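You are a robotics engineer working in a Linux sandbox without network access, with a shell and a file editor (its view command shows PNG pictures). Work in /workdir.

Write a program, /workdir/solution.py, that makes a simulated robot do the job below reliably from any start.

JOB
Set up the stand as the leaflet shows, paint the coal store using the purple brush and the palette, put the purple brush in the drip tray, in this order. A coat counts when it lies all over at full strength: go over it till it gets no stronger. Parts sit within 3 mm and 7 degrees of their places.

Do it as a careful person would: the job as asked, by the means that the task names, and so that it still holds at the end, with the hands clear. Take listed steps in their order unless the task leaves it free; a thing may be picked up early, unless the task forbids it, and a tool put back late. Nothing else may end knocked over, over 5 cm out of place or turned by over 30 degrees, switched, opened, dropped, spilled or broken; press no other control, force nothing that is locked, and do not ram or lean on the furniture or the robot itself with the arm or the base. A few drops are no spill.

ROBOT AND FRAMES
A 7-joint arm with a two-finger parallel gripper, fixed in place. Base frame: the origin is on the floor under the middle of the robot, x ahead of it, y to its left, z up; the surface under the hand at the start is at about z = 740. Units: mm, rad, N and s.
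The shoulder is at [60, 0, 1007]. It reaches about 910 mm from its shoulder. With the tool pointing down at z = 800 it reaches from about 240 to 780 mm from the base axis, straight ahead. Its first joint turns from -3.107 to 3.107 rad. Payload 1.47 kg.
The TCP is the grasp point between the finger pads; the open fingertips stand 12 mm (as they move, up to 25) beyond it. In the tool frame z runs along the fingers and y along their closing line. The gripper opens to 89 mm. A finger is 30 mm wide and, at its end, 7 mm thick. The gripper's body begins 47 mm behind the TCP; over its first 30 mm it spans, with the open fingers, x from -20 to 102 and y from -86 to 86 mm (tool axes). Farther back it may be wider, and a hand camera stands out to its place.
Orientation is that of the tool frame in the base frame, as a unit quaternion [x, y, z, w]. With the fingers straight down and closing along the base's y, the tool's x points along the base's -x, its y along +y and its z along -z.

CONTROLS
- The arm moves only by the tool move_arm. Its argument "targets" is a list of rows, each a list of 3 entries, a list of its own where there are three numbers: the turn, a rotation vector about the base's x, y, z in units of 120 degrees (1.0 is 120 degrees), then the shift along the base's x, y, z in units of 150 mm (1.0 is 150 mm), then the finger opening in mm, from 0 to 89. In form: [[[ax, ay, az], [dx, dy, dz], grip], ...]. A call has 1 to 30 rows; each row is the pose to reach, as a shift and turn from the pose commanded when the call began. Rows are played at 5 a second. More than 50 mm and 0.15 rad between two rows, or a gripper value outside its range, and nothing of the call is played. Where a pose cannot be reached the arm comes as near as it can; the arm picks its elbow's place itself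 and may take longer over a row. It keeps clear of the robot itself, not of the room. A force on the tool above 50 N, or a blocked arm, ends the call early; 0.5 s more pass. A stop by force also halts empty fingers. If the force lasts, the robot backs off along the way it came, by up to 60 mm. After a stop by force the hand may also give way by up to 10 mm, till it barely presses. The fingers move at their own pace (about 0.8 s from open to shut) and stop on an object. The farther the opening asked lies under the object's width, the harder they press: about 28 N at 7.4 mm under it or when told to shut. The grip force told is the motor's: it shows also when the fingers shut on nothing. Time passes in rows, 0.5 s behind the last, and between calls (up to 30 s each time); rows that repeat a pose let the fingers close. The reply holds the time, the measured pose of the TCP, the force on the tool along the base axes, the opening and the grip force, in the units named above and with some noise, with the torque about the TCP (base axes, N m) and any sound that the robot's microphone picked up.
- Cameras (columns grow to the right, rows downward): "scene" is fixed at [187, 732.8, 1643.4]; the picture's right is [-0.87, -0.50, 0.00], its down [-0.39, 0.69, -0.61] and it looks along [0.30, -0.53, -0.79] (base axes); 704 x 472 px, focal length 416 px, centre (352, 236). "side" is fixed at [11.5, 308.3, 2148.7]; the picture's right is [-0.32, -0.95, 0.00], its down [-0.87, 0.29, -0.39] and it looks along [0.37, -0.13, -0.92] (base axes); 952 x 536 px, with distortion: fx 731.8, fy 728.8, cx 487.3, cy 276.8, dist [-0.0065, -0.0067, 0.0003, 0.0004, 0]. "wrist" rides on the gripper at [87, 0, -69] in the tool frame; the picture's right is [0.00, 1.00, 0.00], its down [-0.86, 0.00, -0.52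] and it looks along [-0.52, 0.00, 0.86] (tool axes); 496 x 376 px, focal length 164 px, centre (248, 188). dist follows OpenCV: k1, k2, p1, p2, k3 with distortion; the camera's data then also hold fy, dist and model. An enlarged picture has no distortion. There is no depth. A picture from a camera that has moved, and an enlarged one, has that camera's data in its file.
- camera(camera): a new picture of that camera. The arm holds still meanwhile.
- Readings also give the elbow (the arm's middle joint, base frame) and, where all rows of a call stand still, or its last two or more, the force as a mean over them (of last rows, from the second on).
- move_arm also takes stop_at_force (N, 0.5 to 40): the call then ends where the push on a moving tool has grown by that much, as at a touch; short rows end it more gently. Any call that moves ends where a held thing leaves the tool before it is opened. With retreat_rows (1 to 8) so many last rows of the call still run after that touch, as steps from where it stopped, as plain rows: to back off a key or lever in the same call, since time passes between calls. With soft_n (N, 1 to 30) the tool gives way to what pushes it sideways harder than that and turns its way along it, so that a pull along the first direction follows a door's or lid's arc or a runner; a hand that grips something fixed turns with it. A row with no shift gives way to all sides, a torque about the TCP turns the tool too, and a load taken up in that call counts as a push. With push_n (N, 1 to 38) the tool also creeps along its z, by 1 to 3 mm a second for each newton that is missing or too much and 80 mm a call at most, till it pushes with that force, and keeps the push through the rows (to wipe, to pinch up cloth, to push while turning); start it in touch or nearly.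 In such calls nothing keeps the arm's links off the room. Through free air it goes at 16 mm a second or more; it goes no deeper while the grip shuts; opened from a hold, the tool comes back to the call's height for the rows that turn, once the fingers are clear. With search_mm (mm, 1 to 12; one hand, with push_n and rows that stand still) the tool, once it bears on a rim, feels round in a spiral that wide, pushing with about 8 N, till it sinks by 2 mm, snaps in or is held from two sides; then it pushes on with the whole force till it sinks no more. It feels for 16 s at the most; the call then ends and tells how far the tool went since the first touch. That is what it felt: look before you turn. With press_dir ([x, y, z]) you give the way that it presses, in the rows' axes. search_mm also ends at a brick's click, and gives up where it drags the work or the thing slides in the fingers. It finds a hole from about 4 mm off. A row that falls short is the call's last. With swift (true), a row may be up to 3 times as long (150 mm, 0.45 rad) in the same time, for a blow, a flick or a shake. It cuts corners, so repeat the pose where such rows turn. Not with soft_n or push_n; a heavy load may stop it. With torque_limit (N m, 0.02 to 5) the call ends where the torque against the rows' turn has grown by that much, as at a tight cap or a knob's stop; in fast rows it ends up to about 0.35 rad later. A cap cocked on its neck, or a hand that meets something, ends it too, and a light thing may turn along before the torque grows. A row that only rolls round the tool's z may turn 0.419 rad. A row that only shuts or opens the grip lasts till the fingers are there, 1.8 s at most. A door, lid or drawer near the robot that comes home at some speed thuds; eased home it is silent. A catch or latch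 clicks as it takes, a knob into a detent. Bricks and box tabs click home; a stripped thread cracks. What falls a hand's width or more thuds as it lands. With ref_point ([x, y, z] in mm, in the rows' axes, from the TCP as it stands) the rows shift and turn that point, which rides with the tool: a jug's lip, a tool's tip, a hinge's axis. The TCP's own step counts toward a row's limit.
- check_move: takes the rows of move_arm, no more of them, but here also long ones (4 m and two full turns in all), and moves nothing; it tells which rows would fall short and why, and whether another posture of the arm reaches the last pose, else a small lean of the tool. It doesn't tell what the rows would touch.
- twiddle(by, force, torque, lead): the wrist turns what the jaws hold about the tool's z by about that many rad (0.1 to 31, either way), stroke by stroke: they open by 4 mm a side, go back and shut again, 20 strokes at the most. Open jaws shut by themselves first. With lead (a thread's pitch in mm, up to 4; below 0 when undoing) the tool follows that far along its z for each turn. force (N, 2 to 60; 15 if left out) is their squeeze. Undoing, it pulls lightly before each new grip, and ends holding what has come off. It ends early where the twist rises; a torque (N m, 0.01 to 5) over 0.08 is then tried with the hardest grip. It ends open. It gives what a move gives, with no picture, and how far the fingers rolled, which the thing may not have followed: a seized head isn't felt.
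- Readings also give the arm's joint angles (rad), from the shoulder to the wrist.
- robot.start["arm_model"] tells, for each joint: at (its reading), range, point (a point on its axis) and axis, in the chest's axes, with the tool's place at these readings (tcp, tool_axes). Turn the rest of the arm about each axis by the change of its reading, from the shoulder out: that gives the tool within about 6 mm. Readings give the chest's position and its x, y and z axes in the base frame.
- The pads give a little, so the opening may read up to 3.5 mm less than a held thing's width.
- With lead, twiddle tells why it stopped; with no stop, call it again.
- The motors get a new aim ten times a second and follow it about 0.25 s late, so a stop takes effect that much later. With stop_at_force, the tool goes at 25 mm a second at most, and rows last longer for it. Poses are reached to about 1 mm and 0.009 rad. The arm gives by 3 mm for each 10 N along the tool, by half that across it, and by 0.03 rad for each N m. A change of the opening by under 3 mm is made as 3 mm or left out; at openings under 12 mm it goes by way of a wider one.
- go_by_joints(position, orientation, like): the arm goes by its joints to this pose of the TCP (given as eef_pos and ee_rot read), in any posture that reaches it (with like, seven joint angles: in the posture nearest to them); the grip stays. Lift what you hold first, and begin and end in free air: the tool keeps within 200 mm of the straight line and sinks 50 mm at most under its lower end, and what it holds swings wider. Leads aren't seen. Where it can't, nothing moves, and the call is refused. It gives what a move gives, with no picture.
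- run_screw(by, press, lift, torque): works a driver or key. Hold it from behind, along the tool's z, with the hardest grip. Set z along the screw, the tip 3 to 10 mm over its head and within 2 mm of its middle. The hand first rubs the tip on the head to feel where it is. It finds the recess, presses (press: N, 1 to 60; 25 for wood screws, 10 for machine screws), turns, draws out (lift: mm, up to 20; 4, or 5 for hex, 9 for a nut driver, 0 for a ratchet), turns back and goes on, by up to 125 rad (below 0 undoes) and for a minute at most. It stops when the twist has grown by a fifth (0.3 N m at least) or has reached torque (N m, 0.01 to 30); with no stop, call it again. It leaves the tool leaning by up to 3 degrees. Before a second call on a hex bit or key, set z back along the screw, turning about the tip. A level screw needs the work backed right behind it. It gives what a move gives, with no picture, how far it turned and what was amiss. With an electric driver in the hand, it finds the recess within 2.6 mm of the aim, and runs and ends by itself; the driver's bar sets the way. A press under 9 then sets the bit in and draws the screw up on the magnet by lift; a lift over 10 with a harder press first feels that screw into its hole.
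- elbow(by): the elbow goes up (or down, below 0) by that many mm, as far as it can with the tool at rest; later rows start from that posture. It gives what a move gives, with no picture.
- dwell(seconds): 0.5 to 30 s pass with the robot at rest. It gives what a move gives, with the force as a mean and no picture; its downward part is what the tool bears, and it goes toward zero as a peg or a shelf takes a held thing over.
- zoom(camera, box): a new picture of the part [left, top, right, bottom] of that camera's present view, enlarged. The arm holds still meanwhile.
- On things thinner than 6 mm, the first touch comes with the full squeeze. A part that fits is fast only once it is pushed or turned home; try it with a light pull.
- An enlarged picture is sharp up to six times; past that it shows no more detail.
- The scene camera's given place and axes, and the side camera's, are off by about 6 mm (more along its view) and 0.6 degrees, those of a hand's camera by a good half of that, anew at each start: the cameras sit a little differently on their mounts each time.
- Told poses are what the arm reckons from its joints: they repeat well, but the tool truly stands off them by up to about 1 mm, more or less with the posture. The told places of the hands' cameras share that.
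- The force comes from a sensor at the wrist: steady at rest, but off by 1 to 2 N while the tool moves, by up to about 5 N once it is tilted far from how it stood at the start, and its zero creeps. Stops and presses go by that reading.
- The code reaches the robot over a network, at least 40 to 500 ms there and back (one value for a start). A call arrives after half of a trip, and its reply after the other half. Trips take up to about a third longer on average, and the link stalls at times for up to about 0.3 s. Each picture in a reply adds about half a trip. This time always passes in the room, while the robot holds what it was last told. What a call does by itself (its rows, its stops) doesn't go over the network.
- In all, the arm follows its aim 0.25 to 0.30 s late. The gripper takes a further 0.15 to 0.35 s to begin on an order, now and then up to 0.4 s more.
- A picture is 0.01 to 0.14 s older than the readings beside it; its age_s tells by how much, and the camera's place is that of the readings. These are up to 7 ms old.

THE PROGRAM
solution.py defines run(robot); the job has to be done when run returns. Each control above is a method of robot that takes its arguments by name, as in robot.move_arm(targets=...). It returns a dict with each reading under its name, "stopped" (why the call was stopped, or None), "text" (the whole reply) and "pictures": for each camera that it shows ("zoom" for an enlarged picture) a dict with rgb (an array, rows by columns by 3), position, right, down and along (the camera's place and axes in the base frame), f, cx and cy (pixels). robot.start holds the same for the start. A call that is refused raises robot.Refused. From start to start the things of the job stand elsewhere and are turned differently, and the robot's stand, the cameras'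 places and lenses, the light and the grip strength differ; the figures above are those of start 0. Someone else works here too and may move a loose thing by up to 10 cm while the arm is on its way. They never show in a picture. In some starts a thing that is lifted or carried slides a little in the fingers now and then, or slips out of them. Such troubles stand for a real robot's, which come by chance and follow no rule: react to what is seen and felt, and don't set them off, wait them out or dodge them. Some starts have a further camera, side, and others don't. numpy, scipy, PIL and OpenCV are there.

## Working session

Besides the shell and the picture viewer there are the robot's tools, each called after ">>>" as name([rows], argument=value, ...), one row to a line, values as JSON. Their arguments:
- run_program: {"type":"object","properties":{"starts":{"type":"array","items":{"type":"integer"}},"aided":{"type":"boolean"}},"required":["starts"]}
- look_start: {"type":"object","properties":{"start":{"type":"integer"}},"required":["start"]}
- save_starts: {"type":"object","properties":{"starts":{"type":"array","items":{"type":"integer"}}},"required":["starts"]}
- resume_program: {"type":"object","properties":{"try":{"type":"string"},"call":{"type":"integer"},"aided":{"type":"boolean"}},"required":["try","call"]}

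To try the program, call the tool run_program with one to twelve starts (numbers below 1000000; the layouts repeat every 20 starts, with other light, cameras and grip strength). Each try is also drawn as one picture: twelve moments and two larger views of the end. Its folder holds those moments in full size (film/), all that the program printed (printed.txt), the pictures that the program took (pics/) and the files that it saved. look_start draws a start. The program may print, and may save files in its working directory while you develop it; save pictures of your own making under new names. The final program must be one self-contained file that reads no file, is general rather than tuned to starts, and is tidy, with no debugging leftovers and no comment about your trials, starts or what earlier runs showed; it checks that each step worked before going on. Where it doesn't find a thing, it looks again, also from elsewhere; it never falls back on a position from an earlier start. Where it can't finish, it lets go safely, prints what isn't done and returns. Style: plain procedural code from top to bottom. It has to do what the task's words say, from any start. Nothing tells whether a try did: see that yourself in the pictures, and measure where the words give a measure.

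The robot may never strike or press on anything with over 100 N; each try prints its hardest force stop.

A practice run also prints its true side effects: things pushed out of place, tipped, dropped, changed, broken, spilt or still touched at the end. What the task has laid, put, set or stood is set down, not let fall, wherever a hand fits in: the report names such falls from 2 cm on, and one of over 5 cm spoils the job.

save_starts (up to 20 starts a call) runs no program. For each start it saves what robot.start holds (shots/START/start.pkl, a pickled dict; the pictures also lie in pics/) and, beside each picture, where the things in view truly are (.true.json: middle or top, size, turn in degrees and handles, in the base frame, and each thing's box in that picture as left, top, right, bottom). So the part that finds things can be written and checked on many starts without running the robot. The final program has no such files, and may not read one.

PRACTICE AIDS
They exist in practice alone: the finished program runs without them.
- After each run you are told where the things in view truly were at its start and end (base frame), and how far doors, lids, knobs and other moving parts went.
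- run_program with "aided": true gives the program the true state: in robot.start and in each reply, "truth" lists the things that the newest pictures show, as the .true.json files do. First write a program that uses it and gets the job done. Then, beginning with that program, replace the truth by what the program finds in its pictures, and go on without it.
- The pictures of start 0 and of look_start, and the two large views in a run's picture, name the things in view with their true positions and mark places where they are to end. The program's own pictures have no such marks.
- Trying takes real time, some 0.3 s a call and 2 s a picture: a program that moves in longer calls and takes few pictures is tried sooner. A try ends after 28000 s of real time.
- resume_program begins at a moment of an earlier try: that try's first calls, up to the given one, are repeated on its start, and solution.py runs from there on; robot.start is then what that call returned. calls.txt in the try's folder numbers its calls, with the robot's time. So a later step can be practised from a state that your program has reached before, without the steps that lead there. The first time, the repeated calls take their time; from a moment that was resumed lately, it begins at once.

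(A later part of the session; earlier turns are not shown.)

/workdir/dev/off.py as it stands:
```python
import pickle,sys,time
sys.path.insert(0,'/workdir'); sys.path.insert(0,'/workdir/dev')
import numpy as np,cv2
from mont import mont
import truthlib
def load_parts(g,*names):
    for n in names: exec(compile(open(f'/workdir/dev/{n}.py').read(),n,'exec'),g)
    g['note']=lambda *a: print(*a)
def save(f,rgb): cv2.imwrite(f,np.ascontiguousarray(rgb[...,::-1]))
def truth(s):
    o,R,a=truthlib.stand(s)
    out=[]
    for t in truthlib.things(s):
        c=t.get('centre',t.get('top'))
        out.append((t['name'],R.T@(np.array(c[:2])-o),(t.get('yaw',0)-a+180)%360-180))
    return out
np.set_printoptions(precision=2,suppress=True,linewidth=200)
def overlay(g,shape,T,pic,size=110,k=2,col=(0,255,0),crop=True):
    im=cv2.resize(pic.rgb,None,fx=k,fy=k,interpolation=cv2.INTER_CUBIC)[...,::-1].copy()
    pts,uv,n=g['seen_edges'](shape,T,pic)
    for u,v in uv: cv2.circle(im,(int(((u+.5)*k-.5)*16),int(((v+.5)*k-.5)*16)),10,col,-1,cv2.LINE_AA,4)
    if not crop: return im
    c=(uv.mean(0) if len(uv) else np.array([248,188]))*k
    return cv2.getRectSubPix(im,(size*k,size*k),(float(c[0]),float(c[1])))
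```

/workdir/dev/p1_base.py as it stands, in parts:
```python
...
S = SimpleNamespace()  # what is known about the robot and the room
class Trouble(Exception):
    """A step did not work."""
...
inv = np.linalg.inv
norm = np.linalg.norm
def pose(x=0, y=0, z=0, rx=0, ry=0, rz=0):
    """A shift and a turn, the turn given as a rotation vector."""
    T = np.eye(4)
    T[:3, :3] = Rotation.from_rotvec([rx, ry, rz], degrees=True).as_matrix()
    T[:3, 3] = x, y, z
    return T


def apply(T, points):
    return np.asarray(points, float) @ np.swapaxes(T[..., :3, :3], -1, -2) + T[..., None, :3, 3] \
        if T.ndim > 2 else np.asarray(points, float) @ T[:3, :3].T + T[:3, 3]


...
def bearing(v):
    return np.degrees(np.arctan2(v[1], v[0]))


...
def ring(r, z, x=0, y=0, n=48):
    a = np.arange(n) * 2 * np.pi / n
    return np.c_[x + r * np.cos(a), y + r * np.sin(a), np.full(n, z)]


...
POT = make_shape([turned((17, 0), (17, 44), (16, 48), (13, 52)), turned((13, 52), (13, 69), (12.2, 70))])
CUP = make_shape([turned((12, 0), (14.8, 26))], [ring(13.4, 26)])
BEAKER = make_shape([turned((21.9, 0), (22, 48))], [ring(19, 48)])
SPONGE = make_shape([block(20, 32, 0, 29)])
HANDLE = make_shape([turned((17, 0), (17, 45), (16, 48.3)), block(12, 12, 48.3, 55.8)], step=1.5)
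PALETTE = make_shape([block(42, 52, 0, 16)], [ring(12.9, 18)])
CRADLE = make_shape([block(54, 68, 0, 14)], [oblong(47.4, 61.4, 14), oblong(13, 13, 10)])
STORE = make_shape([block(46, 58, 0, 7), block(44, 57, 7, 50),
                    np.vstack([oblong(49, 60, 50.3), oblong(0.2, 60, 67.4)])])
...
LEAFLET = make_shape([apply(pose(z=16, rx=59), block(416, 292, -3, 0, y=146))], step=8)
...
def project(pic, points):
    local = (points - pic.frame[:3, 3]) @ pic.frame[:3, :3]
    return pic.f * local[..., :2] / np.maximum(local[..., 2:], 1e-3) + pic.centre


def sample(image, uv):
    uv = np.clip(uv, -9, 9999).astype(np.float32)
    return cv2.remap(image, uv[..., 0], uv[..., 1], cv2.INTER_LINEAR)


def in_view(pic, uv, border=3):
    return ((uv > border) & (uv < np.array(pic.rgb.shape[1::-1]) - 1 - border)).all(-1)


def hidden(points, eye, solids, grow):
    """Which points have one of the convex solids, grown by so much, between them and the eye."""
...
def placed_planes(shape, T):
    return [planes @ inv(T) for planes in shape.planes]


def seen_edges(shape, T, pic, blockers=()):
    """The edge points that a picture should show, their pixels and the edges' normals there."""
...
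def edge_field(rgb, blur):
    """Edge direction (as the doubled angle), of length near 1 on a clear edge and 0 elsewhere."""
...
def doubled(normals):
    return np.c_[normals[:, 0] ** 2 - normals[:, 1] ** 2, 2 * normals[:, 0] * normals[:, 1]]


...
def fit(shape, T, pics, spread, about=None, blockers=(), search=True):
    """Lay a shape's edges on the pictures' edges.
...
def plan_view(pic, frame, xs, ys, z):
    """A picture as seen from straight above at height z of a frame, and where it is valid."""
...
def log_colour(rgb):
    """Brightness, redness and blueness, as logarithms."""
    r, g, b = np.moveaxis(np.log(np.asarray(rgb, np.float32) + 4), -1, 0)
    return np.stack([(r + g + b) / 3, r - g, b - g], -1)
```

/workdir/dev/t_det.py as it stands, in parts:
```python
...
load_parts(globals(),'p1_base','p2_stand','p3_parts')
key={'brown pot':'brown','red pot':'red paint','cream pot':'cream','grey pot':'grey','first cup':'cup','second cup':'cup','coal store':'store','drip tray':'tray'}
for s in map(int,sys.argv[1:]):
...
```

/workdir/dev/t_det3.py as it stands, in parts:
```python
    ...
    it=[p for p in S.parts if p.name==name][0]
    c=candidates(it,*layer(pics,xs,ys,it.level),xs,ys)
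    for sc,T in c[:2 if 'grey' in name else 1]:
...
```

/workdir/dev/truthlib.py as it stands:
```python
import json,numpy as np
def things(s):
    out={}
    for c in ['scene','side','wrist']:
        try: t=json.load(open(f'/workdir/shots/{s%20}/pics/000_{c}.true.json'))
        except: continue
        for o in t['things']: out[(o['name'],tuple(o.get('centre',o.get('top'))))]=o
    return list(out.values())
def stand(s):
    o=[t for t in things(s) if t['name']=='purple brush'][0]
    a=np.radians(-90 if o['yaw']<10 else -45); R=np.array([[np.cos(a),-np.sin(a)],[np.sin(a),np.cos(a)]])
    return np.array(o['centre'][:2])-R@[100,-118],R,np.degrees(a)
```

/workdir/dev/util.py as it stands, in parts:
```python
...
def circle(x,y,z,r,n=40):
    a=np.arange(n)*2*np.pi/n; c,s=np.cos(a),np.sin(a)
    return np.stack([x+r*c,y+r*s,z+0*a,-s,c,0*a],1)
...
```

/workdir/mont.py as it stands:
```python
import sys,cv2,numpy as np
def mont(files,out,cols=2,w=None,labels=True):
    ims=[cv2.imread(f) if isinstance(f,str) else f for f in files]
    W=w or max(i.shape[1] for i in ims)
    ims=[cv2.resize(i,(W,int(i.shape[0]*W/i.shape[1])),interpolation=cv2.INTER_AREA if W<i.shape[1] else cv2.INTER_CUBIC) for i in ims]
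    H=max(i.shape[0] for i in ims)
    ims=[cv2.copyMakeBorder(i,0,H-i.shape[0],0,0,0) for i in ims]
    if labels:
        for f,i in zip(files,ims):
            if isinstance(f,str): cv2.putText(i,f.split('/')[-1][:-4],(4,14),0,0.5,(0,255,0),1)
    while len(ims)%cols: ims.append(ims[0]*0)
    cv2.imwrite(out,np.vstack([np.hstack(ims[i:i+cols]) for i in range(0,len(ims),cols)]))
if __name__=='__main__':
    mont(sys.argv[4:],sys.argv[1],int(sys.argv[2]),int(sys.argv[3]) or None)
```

```bash
cd /workdir && cat > dev/t_sweep.py <<'E'
from off import *
load_parts(globals(),'p1_base','p2_stand','p3_parts')
def sweep(pics,xs,ys):
    heights=np.r_[0:90:5,90:290:8]
    costs=[]
    eyes={}
    for pic in pics: eyes.setdefault(tuple(pic.frame[:3,3].round()),[]).append(pic)
    for z in heights:
        views=[]
        for group in eyes.values():
            view=np.full((len(ys),len(xs),3),np.nan,np.float32)
            for pic in group:
                image,valid=plan_view(pic,S.stand,xs,ys,z); view[valid]=image[valid]
            views.append(view)
        views=np.array(views); n=np.isfinite(views[...,0]).sum(0)
        mean=np.nansum(views,0)/np.maximum(n,1)[...,None]
        dev=np.nansum(np.minimum(abs(views-mean).mean(-1),25),0)/np.maximum(n-1,1)
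        tex=np.sqrt(cv2.blur((mean**2).mean(-1),(7,7))-(cv2.blur(mean,(7,7))**2).mean(-1)+1e-3)
        c=(cv2.blur(dev.astype(np.float32),(7,7))+1)/(tex+3)
        c[cv2.erode(n.astype(np.uint8),np.ones((7,7)))<3]=9
        costs.append(c)
    costs=np.array(costs)
    return heights[costs.argmin(0)],costs.min(0),costs[0]
ims=[]
for s in map(int,sys.argv[1:]):
    t0=time.time()
    d=pickle.load(open(f'/workdir/sv/{s}.pkl','rb')); S.stand=d['stand']; pics=d['pics']+d['cal']
    xs=np.arange(-560,560,2.5); ys=np.arange(-300,400,2.5)
    h,c,c0=sweep(pics,xs,ys); print(time.time()-t0)
    ok=(c<0.4)&(c<0.7*c0)
    im=cv2.applyColorMap(np.uint8(np.sqrt(h/290)*255),cv2.COLORMAP_JET); im[~ok]=0
    ims+=[im[::-1].copy(),cv2.applyColorMap(np.uint8(np.clip(c,0,1)*255),cv2.COLORMAP_JET)[::-1].copy()]
mont(ims,'/workdir/pics/a.png',2,896)
E
cd dev && python3 t_sweep.py 0 5 16 2>/dev/null
```

```text
8.233286380767822
9.01111626625061
9.260769605636597
```

View /workdir/pics/a.png

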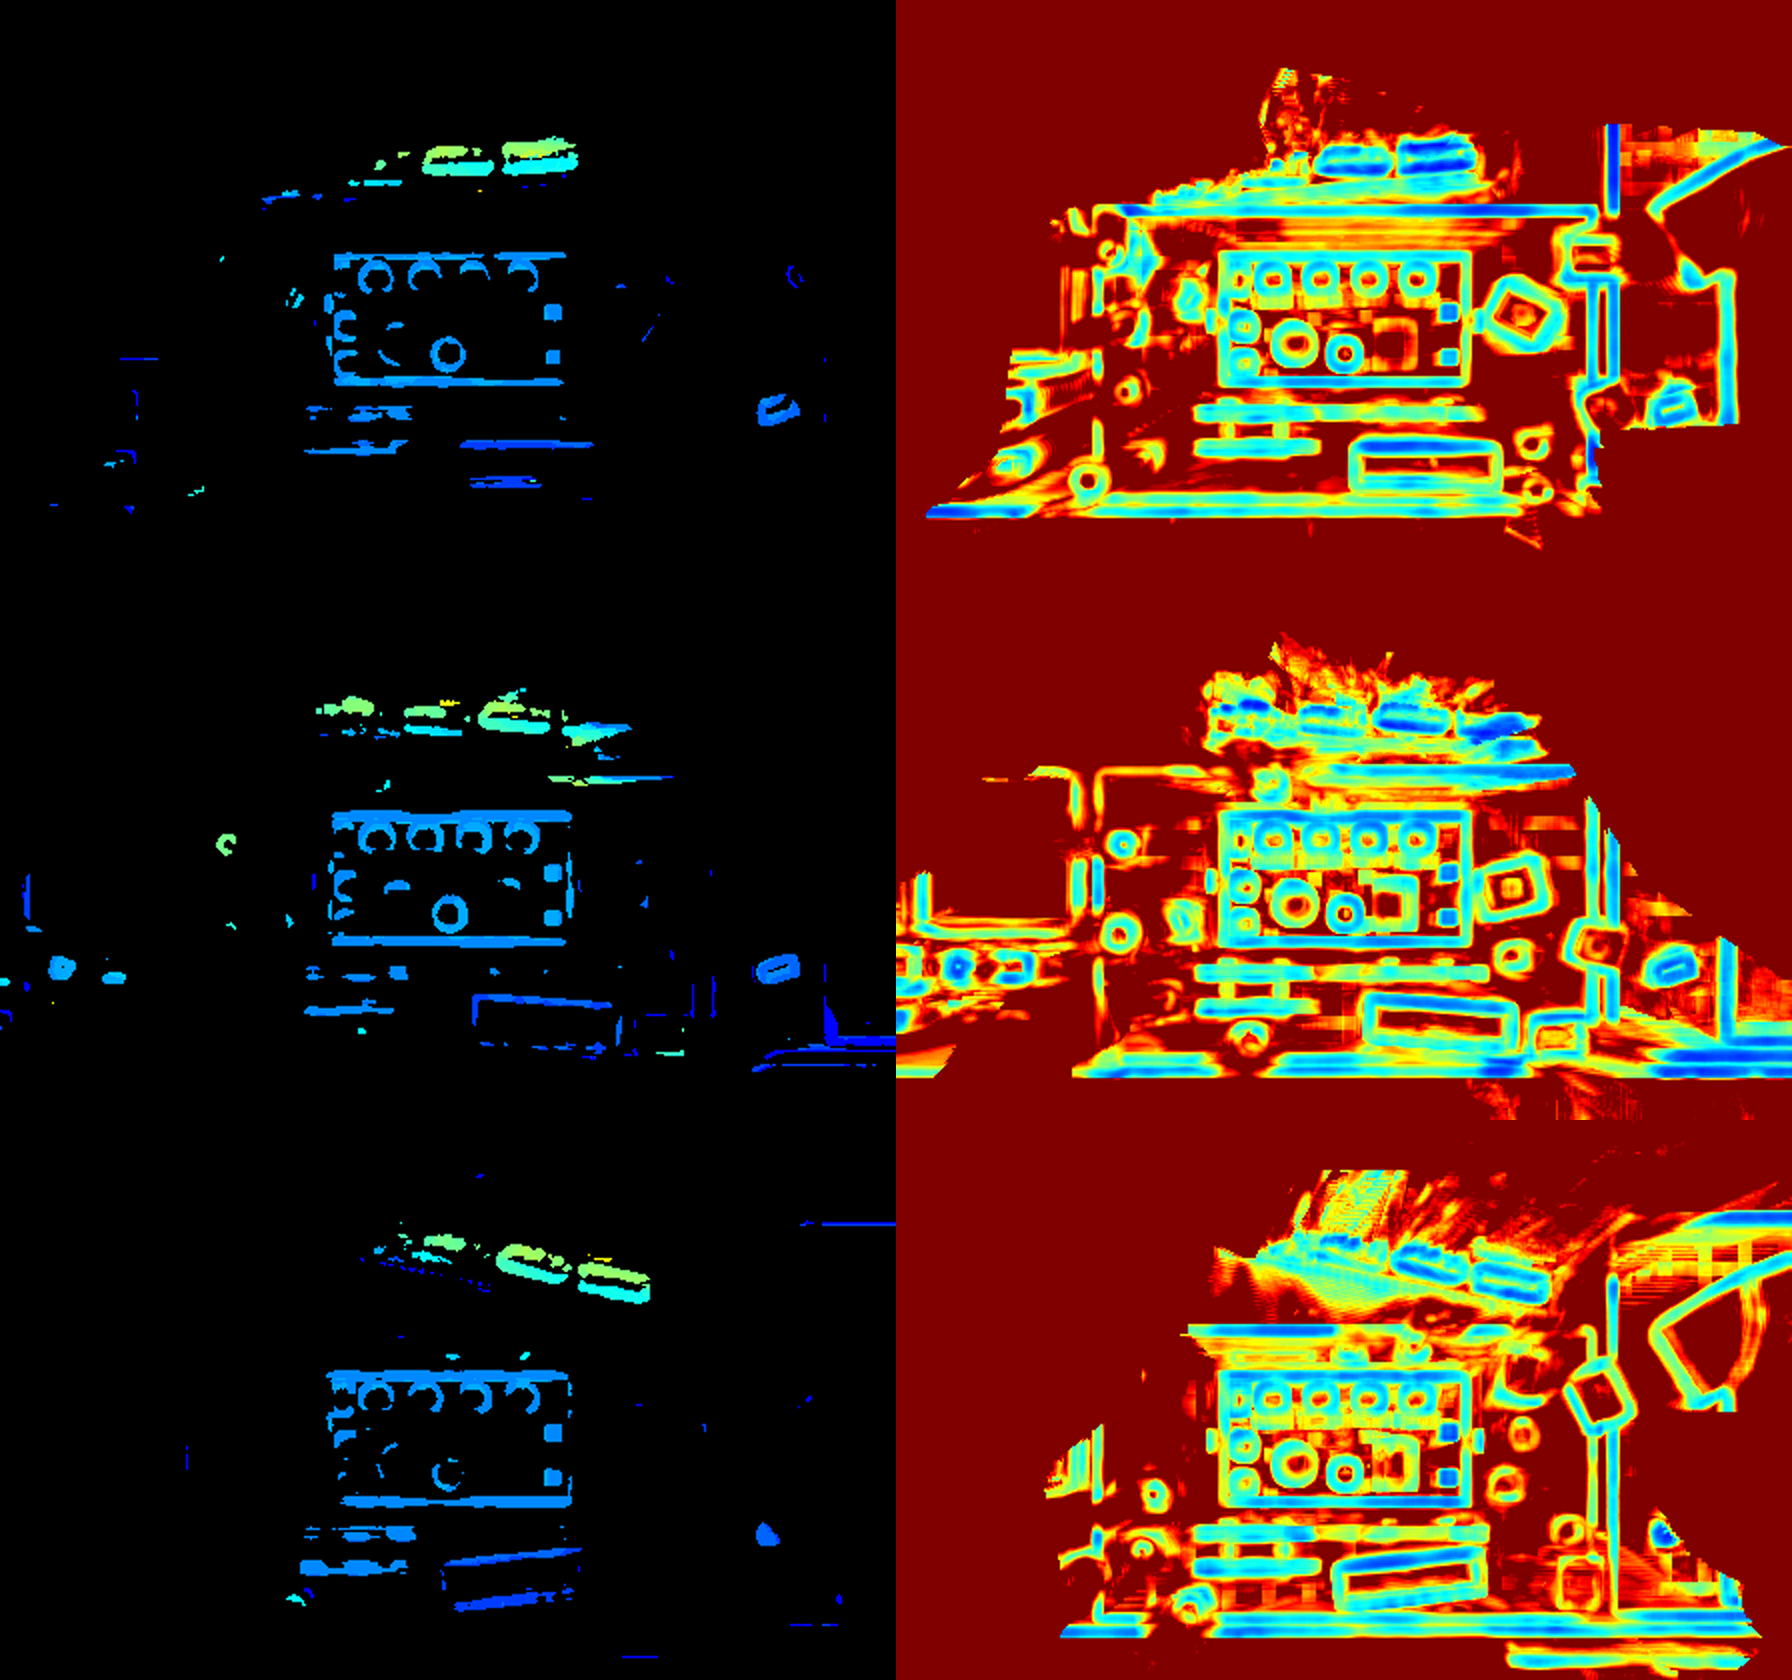

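```bash
cd /workdir && cat > dev/t_mos.py <<'E'
from off import *
load_parts(globals(),'p1_base','p2_stand')
ims=[]
for s in map(int,sys.argv[1:]):
    d=pickle.load(open(f'/workdir/sv/{s}.pkl','rb'))
    xs=np.arange(-560,560,2.25); ys=np.arange(330,-270,-2.25)
    st=[]
    for p in d['pics']+d['cal']:
        im,v=plan_view(p,d['stand'],xs,ys,10)
        a=im.astype(np.float32); a[~v]=np.nan; st.append(a)
    m=np.nan_to_num(np.nanmedian(st,0)).astype(np.uint8)[...,::-1].copy(); cv2.putText(m,str(s),(5,20),0,.7,(0,255,0),2)
    ims.append(m)
mont(ims,'/workdir/pics/mos.png',4,None)
E
cd dev && python3 t_mos.py $(seq 0 19) 2>/dev/null
```

```text
(no output)
```

View /workdir/pics/mos.png

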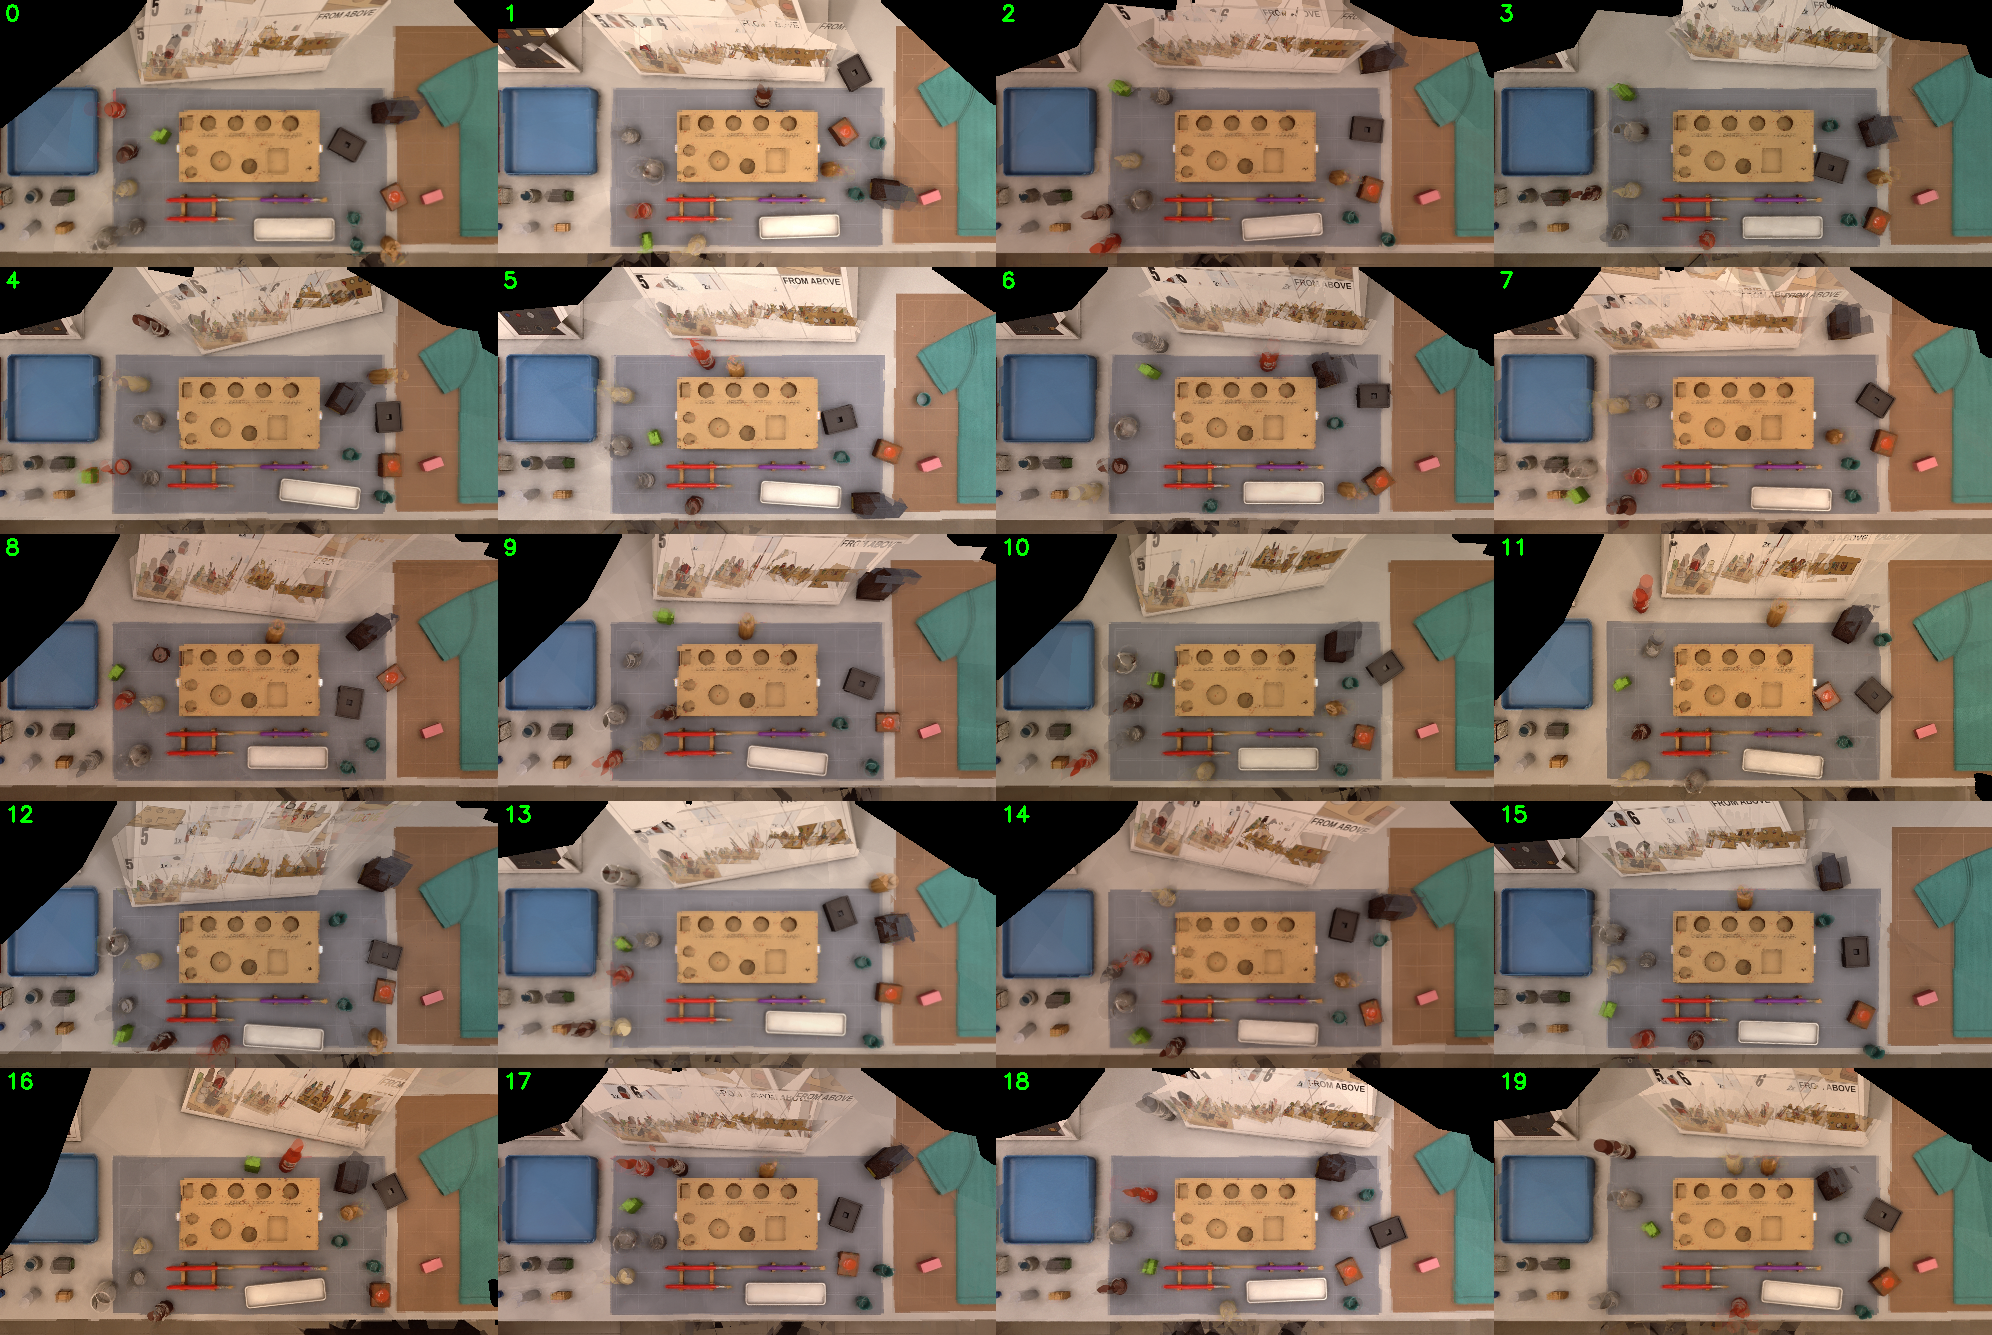

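```bash
cd /workdir && cat > dev/p3_parts.py <<'E'

# ---------------------------------------------------------------- finding the parts

def part(name, shape, level, probe, colour, place=None, period=0, grips=(), grip_z=0, sinks=0):
    """A loose thing.

    level: height of its outline; probe, colour: a ring on it and that ring's colour against the
    stand's wood; place: where its foot belongs in the stand's frame; period: the turn after which
    it looks the same (0 if round); grips: (heading, width) pairs; sinks: the depth of its socket.
    """
    return SimpleNamespace(**locals(), T=None, seated=False)


def all_round(width):
    return [(heading, width) for heading in range(0, 360, 15)]


def part_list():
    """The parts in the leaflet's order."""
    pots = [part(f"{name} pot", POT, 69, ring(7, 70), colour, (x, 50, 10), 0, all_round(34), 45, 12)
            for name, x, colour in (("brown", -90, (-0.88, 0.27, 0.14)), ("red", -30, (-0.52, 0.6, 0.03)),
                                    ("cream", 30, (0.25, -0.14, 0.15)), ("grey", 90, (-0.18, -0.18, 0.37)))]
    cups = [part("thimble cup", CUP, 26, ring(13, 24), (-0.6, -0.57, 0.33), (-126, y, 10), 0, all_round(29), 20, 12)
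            for y in (-10, -56)]
    return pots + [
        part("sponge", SPONGE, 29, ring(6, 29), (-0.26, -0.48, -0.6), (-134, 50, 10), 180,
             [(0, 32), (180, 32), (90, 20), (270, 20)], 20, 12),
        *cups,
        part("palette", PALETTE, 16, ring(9, 18), (-0.6, 0.65, -0.25), (62, -32, 14), 180,
             [(0, 52), (180, 52), (90, 42), (270, 42)], 10, 8),
        part("beaker", BEAKER, 48, ring(20.5, 48), (0.2, -0.19, 0.34), (-62, -32, 10), 0, all_round(44), 38, 12),
        part("handle", HANDLE, 46, ring(12, 48), (-0.13, 0.05, 0.01), (0, -44, 4), 90, all_round(34), 40, 18),
        part("cradle", CRADLE, 14, ring(17, 10), (-0.75, -0.09, 0.32), (0, -44, 52.3), 180,
             [(0, 68), (180, 68), (90, 54), (270, 54)], 7, 8.7),
        part("coal store", STORE, 52, ring(12, 58), (-0.75, -0.16, 0.43), (0, -44, 62.3), 180,
             [(0, 60), (180, 60), (90, 49), (270, 49)], 45, 4)]


def colour_at(pics, points):
    """The colour of some points in the pictures that show them, leaving out glare."""
    seen = []
    for pic in pics:
        uv = project(pic, points)
        keep = in_view(pic, uv) & ~hidden(points, pic.frame[:3, 3], pic.blockers, 1)
        seen.append(log_colour(sample(pic.rgb, uv[None])[0, keep]))
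    seen = np.vstack(seen)
    return np.median(seen[seen[:, 0] <= np.quantile(seen[:, 0], 0.6)], axis=0) if len(seen) else np.full(3, 9.0)


def colour_gap(colour, item):
    return norm((colour - S.wood - item.colour) * [0.4, 1, 1], axis=-1)


def layer(pics, xs, ys, z):
    """The edges and the colours that the pictures agree on at one height."""
    field, colour, count = (np.zeros((len(ys), len(xs), k), np.float32) for k in (2, 3, 1))
    for pic in pics:
        image, valid = plan_view(pic, S.stand, xs, ys, z)
        x, y, w, h = cv2.boundingRect(valid.astype(np.uint8))
        if w:
            box = np.s_[y:y + h, x:x + w]
            field[box] += edge_field(image[box], 0.7) * valid[box][..., None]
            colour[box] += image[box] * valid[box][..., None]
            count[box] += valid[box][..., None]
    return field / (count + 0.5), log_colour(colour / np.maximum(count, 1))


def candidates(item, pics, xs, ys, count=3):
    """The poses where a part's outline and colour fit the pictures best."""
    key = item.level, xs[0], ys[0], *map(id, pics)
    if S.layer[0] != key:
        S.layer = key, layer(pics, xs, ys, item.level)
    field, colour = S.layer[1]
    step = xs[1] - xs[0]
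    E = item.shape.edges
    E = E[(abs(E[:, 2] - item.level) < 2.5) & (abs(E[:, 5]) < 0.6) & ((E[:, 12] > 0) | (abs(E[:, 5]) < 0.01))]
    half = int(norm(E[:, :2], axis=1).max() / step) + 2

    def spread_over(image, points, weights):
        kernel = np.zeros((2 * half + 1,) * 2, np.float32)
        np.add.at(kernel, tuple(np.rint(points[:, 1::-1] / step + half).astype(int).T), weights / len(points))
        return cv2.filter2D(np.ascontiguousarray(image), -1, kernel, borderType=cv2.BORDER_CONSTANT)

    yaws = range(-20, 21) if item.period == 360 else range(0, 180, 4) if item.period == 180 else [0]
    scores = [sum(spread_over(field[..., k], apply(pose(rz=yaw), E[:, :3]), doubled(apply(pose(rz=yaw + 90), E[:, 3:6]))[:, k])
                  for k in (0, 1)) for yaw in yaws]
    mean = np.dstack([spread_over(colour[..., k], item.probe, 1) for k in range(3)])
    score = np.max(scores, axis=0) - np.maximum(colour_gap(mean, item) - 0.08, 0)
    found = []
    for _ in range(count):
        _, best, _, (i, j) = cv2.minMaxLoc(score)
        if best > 0.1:
            found.append(S.stand @ pose(xs[i], ys[j], rz=yaws[np.argmax([s[j, i] for s in scores])]))
        cv2.circle(score, (i, j), int(20 / step), -1, -1)
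    return found


def best_views(pics, shape, T, count=4):
    """The pictures that show the most of a shape, and show it largest."""
    worth = [len(seen_edges(shape, T, pic)[0]) * (pic.f / norm((pic.frame - T)[:3, 3])) ** 0.5
             if in_view(pic, project(pic, T[:3, 3]), -200) else 0 for pic in pics]
    return [pics[i] for i in np.argsort(worth)[::-1][:count] if worth[i] > 0]


def others(item):
    return [other for other in S.things if other is not item and other.T is not None]


def blockers_of(item, near):
    """The solids that may hide something near a point."""
    return [planes for other in others(item) if norm(other.T[:2, 3] - near[:2]) < 150
            for planes in placed_planes(other.shape, other.T)]


def refit(item, T, pics, reach=4):
    """Fit a part that stands upright near T."""
    turn = 0 if not item.period else 45 if item.period == 90 else 1.5 * reach
    return fit(item.shape, T, best_views(pics, item.shape, T), (reach, reach, 0.7, 0, 0, turn),
               blockers=blockers_of(item, T[:3, 3]))


def locate(item, pics, xs, ys):
    """Look for a part in the pictures; True if it was found."""
    item.T, best = None, 0.42
    for T in candidates(item, pics, xs, ys):
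        if all(norm((T - other.T)[:3, 3]) > 20 for other in others(item)):
            T, share = refit(item, T, pics)
            share -= 1.5 * max(0, colour_gap(colour_at(pics, apply(T, item.probe)), item) - 0.12)
            note("  candidate", item.name, share, (inv(S.stand) @ T)[:3, 3], bearing((inv(S.stand) @ T)[:, 0]))
            if share > best:
                item.T, best = T, share
    return item.T is not None


def find_leaflet(pics):
    board = part("leaflet", LEAFLET, 15, ring(10, 16, y=20), (0.35, -0.17, 0.3), period=360)
    guesses = candidates(board, pics, np.arange(-400, 400, 1.5), np.arange(90, 300, 1.5))
    fits = [fit(LEAFLET, T, best_views(pics, LEAFLET, T, 6), (25, 3, 0, 0, 0, 1)) for T in guesses]
    note("leaflet", [(round(s, 2), (inv(S.stand) @ T)[:2, 3], round(bearing((inv(S.stand) @ T)[:, 0]))) for T, s in fits])
    if not fits:
        raise Trouble("the leaflet was not found")
    S.leaflet = max(fits, key=lambda found: found[1])[0]
E
cat > dev/t_det2.py <<'E'
from off import *
load_parts(globals(),'p1_base','p2_stand','p3_parts')
key={'brown pot':'brown','red pot':'red paint','cream pot':'cream','grey pot':'grey','thimble cup':'cup','coal store':'store','drip tray':'tray'}
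ims=[]
for s in map(int,sys.argv[1:]):
    t0=time.time()
    d=pickle.load(open(f'/workdir/sv/{s}.pkl','rb')); S.stand=d['stand']; pics=d['pics']; S.layer=(None,None)
    S.wood=colour_at(pics,apply(S.stand,np.linspace([-140,-72,22],[140,-72,22])))
    xs=np.arange(-460,480,1.5); ys=np.arange(-290,300,1.5)
    tr=truth(s); out=[]; S.things=part_list()
    note=print; find_leaflet(pics+d['cal'])
    im=overlay(globals(),LEAFLET,S.leaflet,d['leaflet'],k=1,crop=False); cv2.imwrite(f'/tmp/lf{s}.png',im)
    for it in S.things:
        sc=[]; note=lambda *a: sc.append(round(a[2],2))
        ok=locate(it,pics,xs,ys)
        tt=[(xy,y) for n,xy,y in tr if key.get(it.name,it.name) in n]
        L=inv(S.stand)@it.T if ok else pose(999)
        e,y=min((norm(L[:2,3]-xy),y) for xy,y in tt)
        dy=(bearing(L[:,0])-y+it.period/2)%it.period-it.period/2 if it.period else 0
        sc=sorted(sc)[::-1]+[0,0]
        out.append(f"{it.name[:4]} {sc[0]:.2f}/{sc[1]:.2f}"+(f' ERR{e:.0f},{dy:.0f}' if e>3 or abs(dy)>3 else ''))
    print(s,' '.join(out),round(time.time()-t0,1),flush=True)
E
cd dev && (OMP_NUM_THREADS=1 python3 t_det2.py $(seq 0 9) > /tmp/a.txt & OMP_NUM_THREADS=1 python3 t_det2.py $(seq 10 19) > /tmp/b.txt; wait; cat /tmp/a.txt /tmp/b.txt); cd .. && python3 mont.py pics/a.png 5 380 $(for s in $(seq 0 19); do echo /tmp/lf$s.png; done)
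```

```text
leaflet [(0.5, array([-38.12, 153.92]), 6), (0.51, array([-38.12, 153.96]), 6), (0.62, array([-45.39, 151.24]), 5)]
0 brow 0.63/0.18 red  0.67/-0.20 crea 0.84/0.37 grey 0.62/0.24 spon 0.78/0.00 ERR1,-3 thim 0.77/0.76 thim 0.76/0.00 pale 0.67/0.00 beak 0.77/0.00 hand 0.83/0.00 crad 0.67/0.44 coal 0.63/0.30 13.8
leaflet [(0.47, array([-30.08, 153.27]), -4), (0.47, array([-30.07, 153.26]), -4), (0.48, array([-29.93, 153.1 ]), -4)]
1 brow 0.70/0.42 red  0.73/0.00 crea 0.88/0.42 grey 0.64/0.18 spon 0.77/0.00 thim 0.66/0.65 thim 0.65/0.38 pale 0.53/0.00 beak 0.85/0.31 hand 0.73/0.37 ERR1,-7 crad 0.75/0.48 coal 0.76/0.43 14.1
leaflet [(0.61, array([  9.  , 167.29]), -2), (0.56, array([  9.06, 167.  ]), -2), (0.59, array([  0.52, 167.52]), -2)]
2 brow 0.49/0.11 red  0.49/-0.18 crea 0.86/0.45 grey 0.71/0.26 spon 0.93/0.00 thim 0.80/0.68 thim 0.68/0.00 pale 0.66/0.00 beak 0.86/0.00 hand 0.74/0.00 crad 0.82/0.46 coal 0.78/0.45 14.1
leaflet [(0.63, array([ 83.52, 180.09]), -3), (0.48, array([ 94.38, 181.97]), -2), (0.63, array([ 83.51, 180.09]), -3)]
3 brow 0.42/0.38 red  0.79/0.00 crea 0.82/0.43 grey 0.69/0.17 spon 0.86/0.00 thim 0.58/0.56 thim 0.56/0.29 pale 0.72/0.00 beak 0.90/0.33 hand 0.74/0.00 ERR2,4 crad 0.66/0.47 coal 0.67/0.39 14.9
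leaflet [(0.43, array([101.61, 180.84]), 13), (0.44, array([ 92.01, 177.82]), 13), (0.44, array([101.84, 180.97]), 13)]
4 brow 0.72/0.31 red  0.79/0.00 crea 0.81/0.50 grey 0.73/0.25 spon 0.85/0.00 thim 0.72/0.62 thim 0.62/0.00 pale 0.73/0.00 beak 0.90/0.24 hand 0.75/0.00 crad 0.75/0.44 coal 0.68/0.40 14.2
leaflet [(0.43, array([ 41.14, 165.59]), -3), (0.48, array([ 28.13, 164.9 ]), -2), (0.43, array([ 41.08, 165.28]), -3)]
5 brow 0.76/0.27 red  0.73/0.00 crea 0.82/0.49 grey 0.72/0.27 spon 0.77/0.00 thim 0.66/0.61 thim 0.61/0.21 pale 0.75/0.00 beak 0.84/0.30 hand 0.75/0.00 crad 0.74/0.45 coal 0.78/0.38 14.7
leaflet [(0.59, array([ 58.7 , 164.43]), -4), (0.59, array([ 48.72, 165.15]), -4), (0.59, array([ 58.81, 164.46]), -4)]
6 brow 0.78/0.43 red  0.80/0.00 crea 0.81/0.50 grey 0.74/0.00 spon 0.86/0.00 thim 0.67/0.54 thim 0.54/0.39 pale 0.72/0.00 beak 0.94/0.00 hand 0.72/0.16 crad 0.80/0.46 coal 0.72/0.24 14.8
leaflet [(0.61, array([-73.57, 133.14]), 0), (0.61, array([-73.56, 133.15]), 0), (0.61, array([-73.46, 133.14]), 0)]
7 brow 0.74/0.32 red  0.73/-0.21 crea 0.84/0.45 grey 0.69/0.15 spon 0.88/0.00 thim 0.75/0.72 thim 0.72/0.16 pale 0.58/0.00 beak 0.81/0.25 hand 0.71/0.00 crad 0.69/0.43 coal 0.67/0.37 17.2
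leaflet [(0.63, array([-64.03, 156.77]), -7), (0.58, array([-47.3 , 154.12]), -7), (0.46, array([-11.99, 150.35]), -7)]
8 brow 0.76/0.31 red  0.66/-0.20 crea 0.84/0.49 grey 0.72/0.00 spon 0.73/0.00 thim 0.71/0.58 thim 0.58/0.29 pale 0.54/0.00 beak 0.89/0.00 hand 0.69/0.00 ERR1,4 crad 0.62/0.42 coal 0.72/0.49 15.3
leaflet [(0.62, array([-13.39, 173.18]), -2), (0.56, array([ -5.07, 173.07]), -2), (0.61, array([-13.17, 172.53]), -2)]
9 brow 0.67/0.22 red  0.72/-0.19 crea 0.86/0.42 grey 0.62/0.19 spon 0.85/0.00 thim 0.73/0.65 thim 0.65/0.00 pale 0.62/0.00 beak 0.88/0.27 hand 0.77/0.00 ERR1,11 crad 0.79/0.41 coal 0.64/0.34 15.9
leaflet [(0.6, array([-26.8 , 175.27]), 10), (0.47, array([-26.92, 178.04]), 11), (0.61, array([-26.47, 175.29]), 10)]
10 brow 0.70/0.11 red  0.54/-0.36 crea 0.82/0.46 grey 0.69/0.00 spon 0.81/0.00 thim 0.61/0.59 thim 0.59/0.00 pale 0.50/0.00 beak 0.89/0.19 hand 0.72/0.31 crad 0.76/0.41 coal 0.70/0.33 14.5
leaflet [(0.5, array([ 16.03, 183.14]), 0), (0.53, array([ 20.56, 183.99]), 0), (0.51, array([ 16.01, 183.13]), 0)]
11 brow 0.72/0.17 red  0.61/-0.20 crea 0.84/0.40 grey 0.62/0.34 spon 0.72/0.00 thim 0.66/0.61 thim 0.61/0.00 pale 0.51/0.00 beak 0.82/0.37 hand 0.63/0.51 ERR1,-3 crad 0.79/0.51 coal 0.56/0.00 13.4
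leaflet [(0.59, array([-57.75, 107.09]), 4), (0.45, array([-48.57, 105.68]), 3), (0.46, array([-57.8 , 103.24]), 4)]
12 brow 0.52/0.26 red  0.78/-0.20 crea 0.84/0.47 grey 0.68/0.21 spon 0.74/0.00 thim 0.70/0.48 thim 0.48/0.00 pale 0.71/0.00 beak 0.94/-0.02 hand 0.74/0.37 crad 0.73/0.44 coal 0.62/0.32 14.6
leaflet [(0.6, array([ 47.46, 166.15]), 10), (0.41, array([ 38.47, 165.24]), 10), (0.59, array([ 47.47, 166.15]), 10)]
13 brow 0.57/0.26 red  0.72/-0.22 crea 0.78/0.44 grey 0.66/0.40 spon 0.81/0.00 thim 0.75/0.67 thim 0.67/0.00 pale 0.70/0.00 beak 0.72/0.20 hand 0.75/0.00 ERR1,-37 crad 0.63/0.49 coal 0.56/0.41 14.7
leaflet [(0.46, array([-56.49, 174.27]), -11), (0.46, array([-56.5 , 174.25]), -11), (0.46, array([-46.05, 171.96]), -11)]
14 brow 0.49/0.26 red  0.66/0.00 crea 0.59/0.28 grey 0.54/0.50 ERR3,0 spon 0.69/0.00 thim 0.75/0.75 thim 0.75/0.22 pale 0.55/0.00 beak 0.76/0.00 hand 0.60/0.00 ERR2,12 crad 0.57/0.46 ERR4,-0 coal 0.65/0.17 14.9
leaflet [(0.72, array([-64.28, 173.69]), 4), (0.52, array([-72.09, 171.37]), 3), (0.72, array([-64.27, 173.69]), 4)]
15 brow 0.75/0.44 red  0.81/-0.19 crea 0.84/0.43 grey 0.67/0.00 spon 0.91/0.00 thim 0.58/0.43 thim 0.43/0.36 pale 0.69/0.00 beak 0.89/0.21 hand 0.73/0.49 crad 0.79/0.42 coal 0.74/0.34 14.7
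leaflet [(0.69, array([ 47.92, 185.95]), -12), (0.67, array([ 47.93, 185.95]), -12), (0.58, array([ 39.27, 187.7 ]), -12)]
16 brow 0.61/0.21 red  0.72/0.26 crea 0.82/0.51 grey 0.74/0.20 spon 0.86/0.00 thim 0.65/0.63 thim 0.63/0.00 pale 0.73/0.00 beak 0.82/0.23 hand 0.72/0.40 crad 0.71/0.45 coal 0.73/0.45 14.6
leaflet [(0.42, array([-69.07, 148.63]), -5), (0.44, array([-69.63, 144.97]), -3), (0.43, array([-69.06, 148.62]), -5)]
17 brow 0.73/0.27 red  0.76/-0.20 crea 0.85/0.52 grey 0.75/0.15 spon 0.76/0.00 thim 0.62/0.61 thim 0.61/0.00 pale 0.68/0.00 beak 0.90/0.27 hand 0.70/0.19 ERR1,-3 crad 0.77/0.42 coal 0.68/0.32 17.3
leaflet [(0.47, array([ 67.08, 170.23]), -6), (0.51, array([ 67.4 , 171.79]), -6), (0.48, array([ 67.05, 170.77]), -7)]
18 brow 0.78/0.32 red  0.81/0.00 crea 0.86/0.38 grey 0.63/0.18 spon 0.90/0.00 thim 0.68/0.68 thim 0.68/0.26 pale 0.79/0.00 beak 0.92/0.32 hand 0.70/0.00 ERR1,-11 crad 0.75/0.46 coal 0.74/0.35 15.3
leaflet [(0.51, array([ 58.23, 163.64]), -5), (0.5, array([ 76.07, 162.21]), -5), (0.51, array([ 57.93, 163.62]), -5)]
19 brow 0.66/0.16 red  0.66/0.00 crea 0.78/0.40 grey 0.69/0.14 spon 0.70/0.00 thim 0.69/0.67 thim 0.67/0.21 pale 0.72/0.00 beak 0.92/0.00 hand 0.76/0.00 crad 0.87/0.48 coal 0.73/0.48 14.0
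```

View /workdir/pics/a.png

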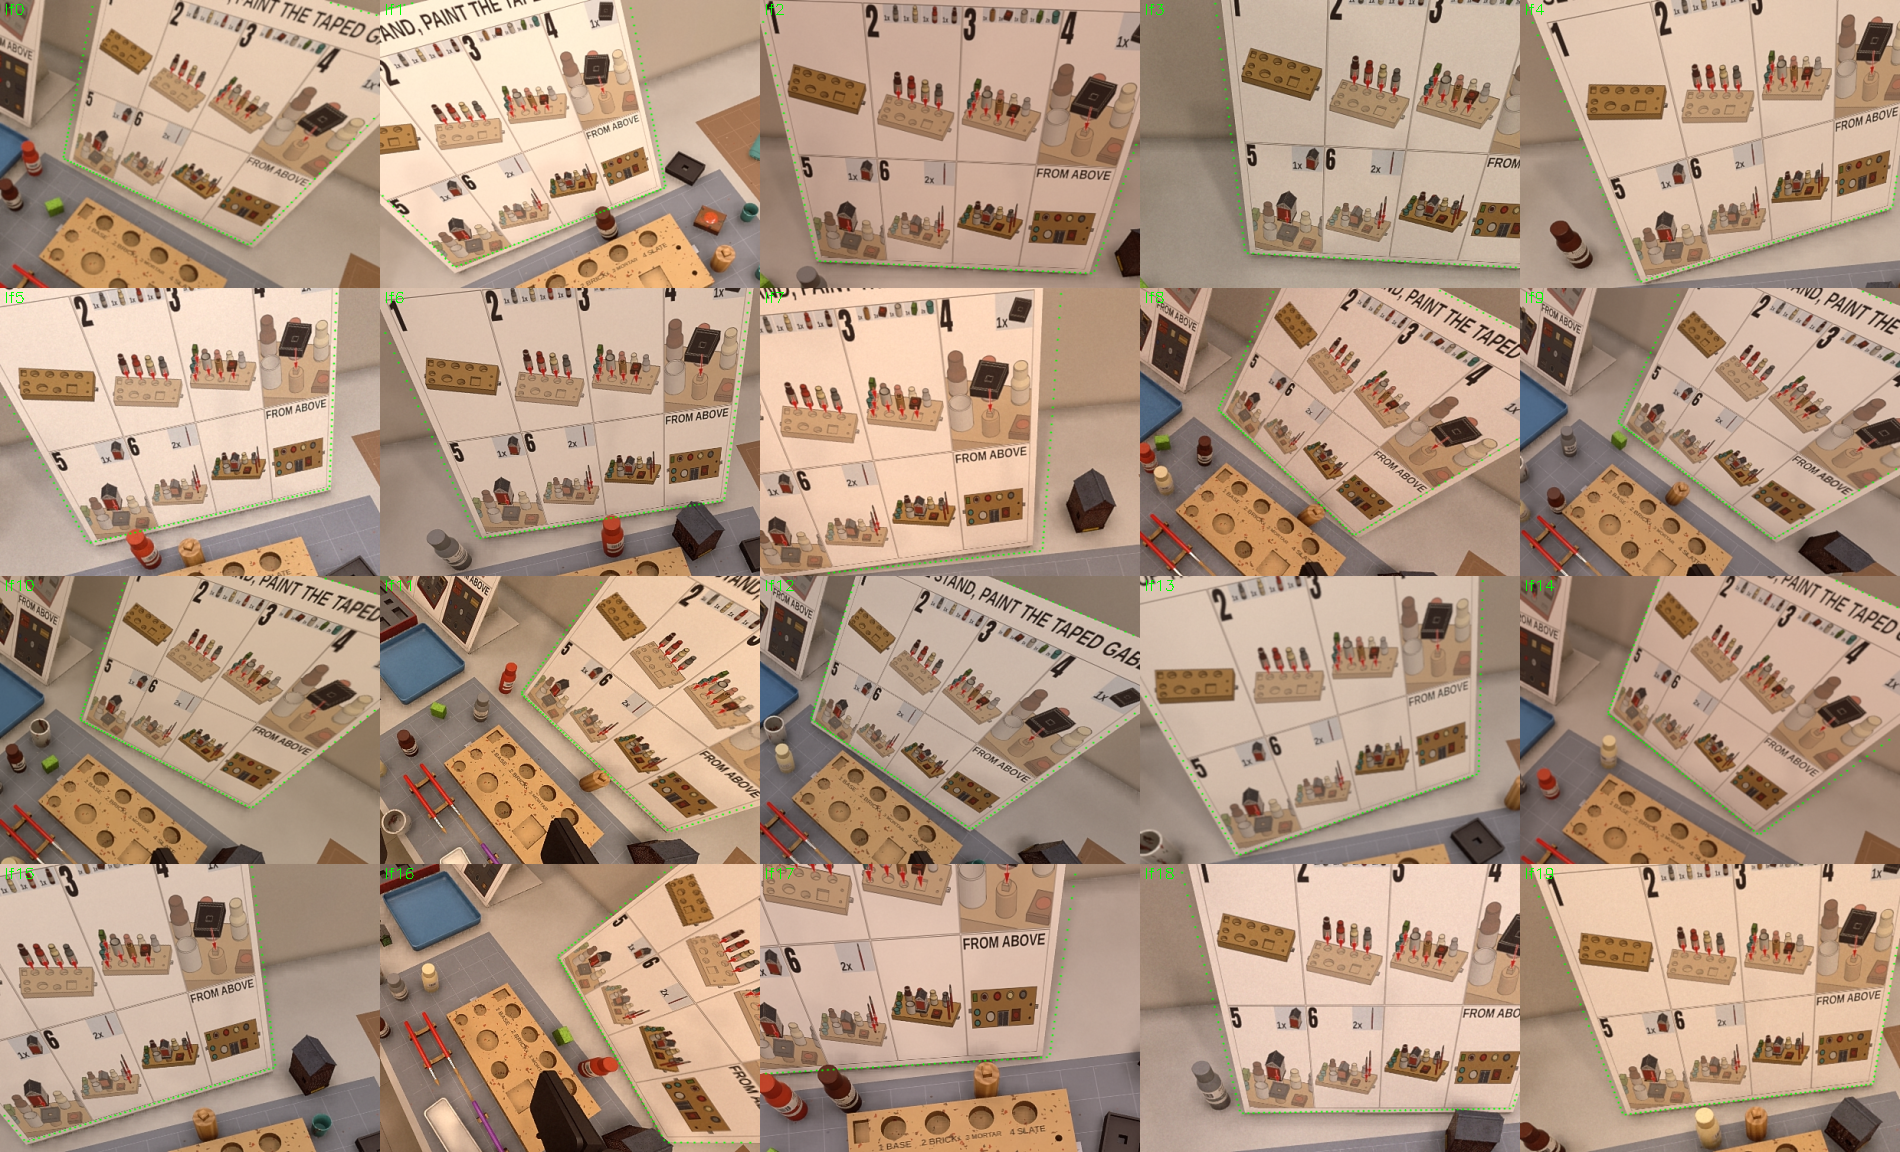

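```bash
cd /workdir && cat > dev/t_col.py <<'E'
from off import *
load_parts(globals(),'p1_base','p2_stand','p3_parts')
key={'brown pot':'brown','red pot':'red paint','cream pot':'cream','grey pot':'grey','thimble cup':'cup','coal store':'store','drip tray':'tray'}
res={}
for s in range(20):
    d=pickle.load(open(f'/workdir/sv/{s}.pkl','rb')); S.stand=d['stand']; pics=d['pics']
    S.wood=colour_at(pics,apply(S.stand,np.linspace([-140,-72,22],[140,-72,22])))
    for it in part_list():
        for n,xy,yaw in truth(s):
            if key.get(it.name,it.name) in n:
                T=S.stand@pose(*xy); res.setdefault(it.name,[]).append(colour_at(pics,apply(T,it.probe))-S.wood)
for k,v in res.items(): v=np.array(v); print(k,len(v),np.median(v,0),v.min(0),v.max(0))
E
cd dev && python3 t_col.py
```

```text
brown pot 20 [-0.91  0.34  0.09] [-1.14  0.16 -0.01] [-0.74  0.49  0.19]
red pot 20 [-0.5   0.66 -0.02] [-0.71  0.53 -0.15] [-0.4   0.82  0.08]
cream pot 20 [ 0.27 -0.14  0.15] [ 0.14 -0.17  0.13] [ 0.37 -0.13  0.17]
grey pot 20 [-0.14 -0.18  0.37] [-0.31 -0.19  0.36] [-0.04 -0.17  0.4 ]
sponge 20 [-0.26 -0.48 -0.62] [-0.35 -0.49 -0.69] [-0.21 -0.46 -0.55]
thimble cup 80 [-0.77 -0.71  0.31] [-0.94 -0.84  0.29] [-0.56 -0.55  0.33]
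palette 20 [-0.55  0.66 -0.29] [-0.69  0.63 -0.36] [-0.49  0.7  -0.21]
beaker 20 [ 0.24 -0.18  0.34] [-0.16 -0.19  0.3 ] [ 0.33 -0.14  0.36]
handle 20 [-0.13  0.06 -0.  ] [-0.23  0.05 -0.06] [-0.08  0.08  0.04]
cradle 20 [-0.78 -0.07  0.32] [-0.92 -0.11  0.3 ] [-0.67 -0.03  0.34]
coal store 20 [-0.76 -0.16  0.43] [-0.82 -0.2   0.41] [-0.61 -0.13  0.47]
```

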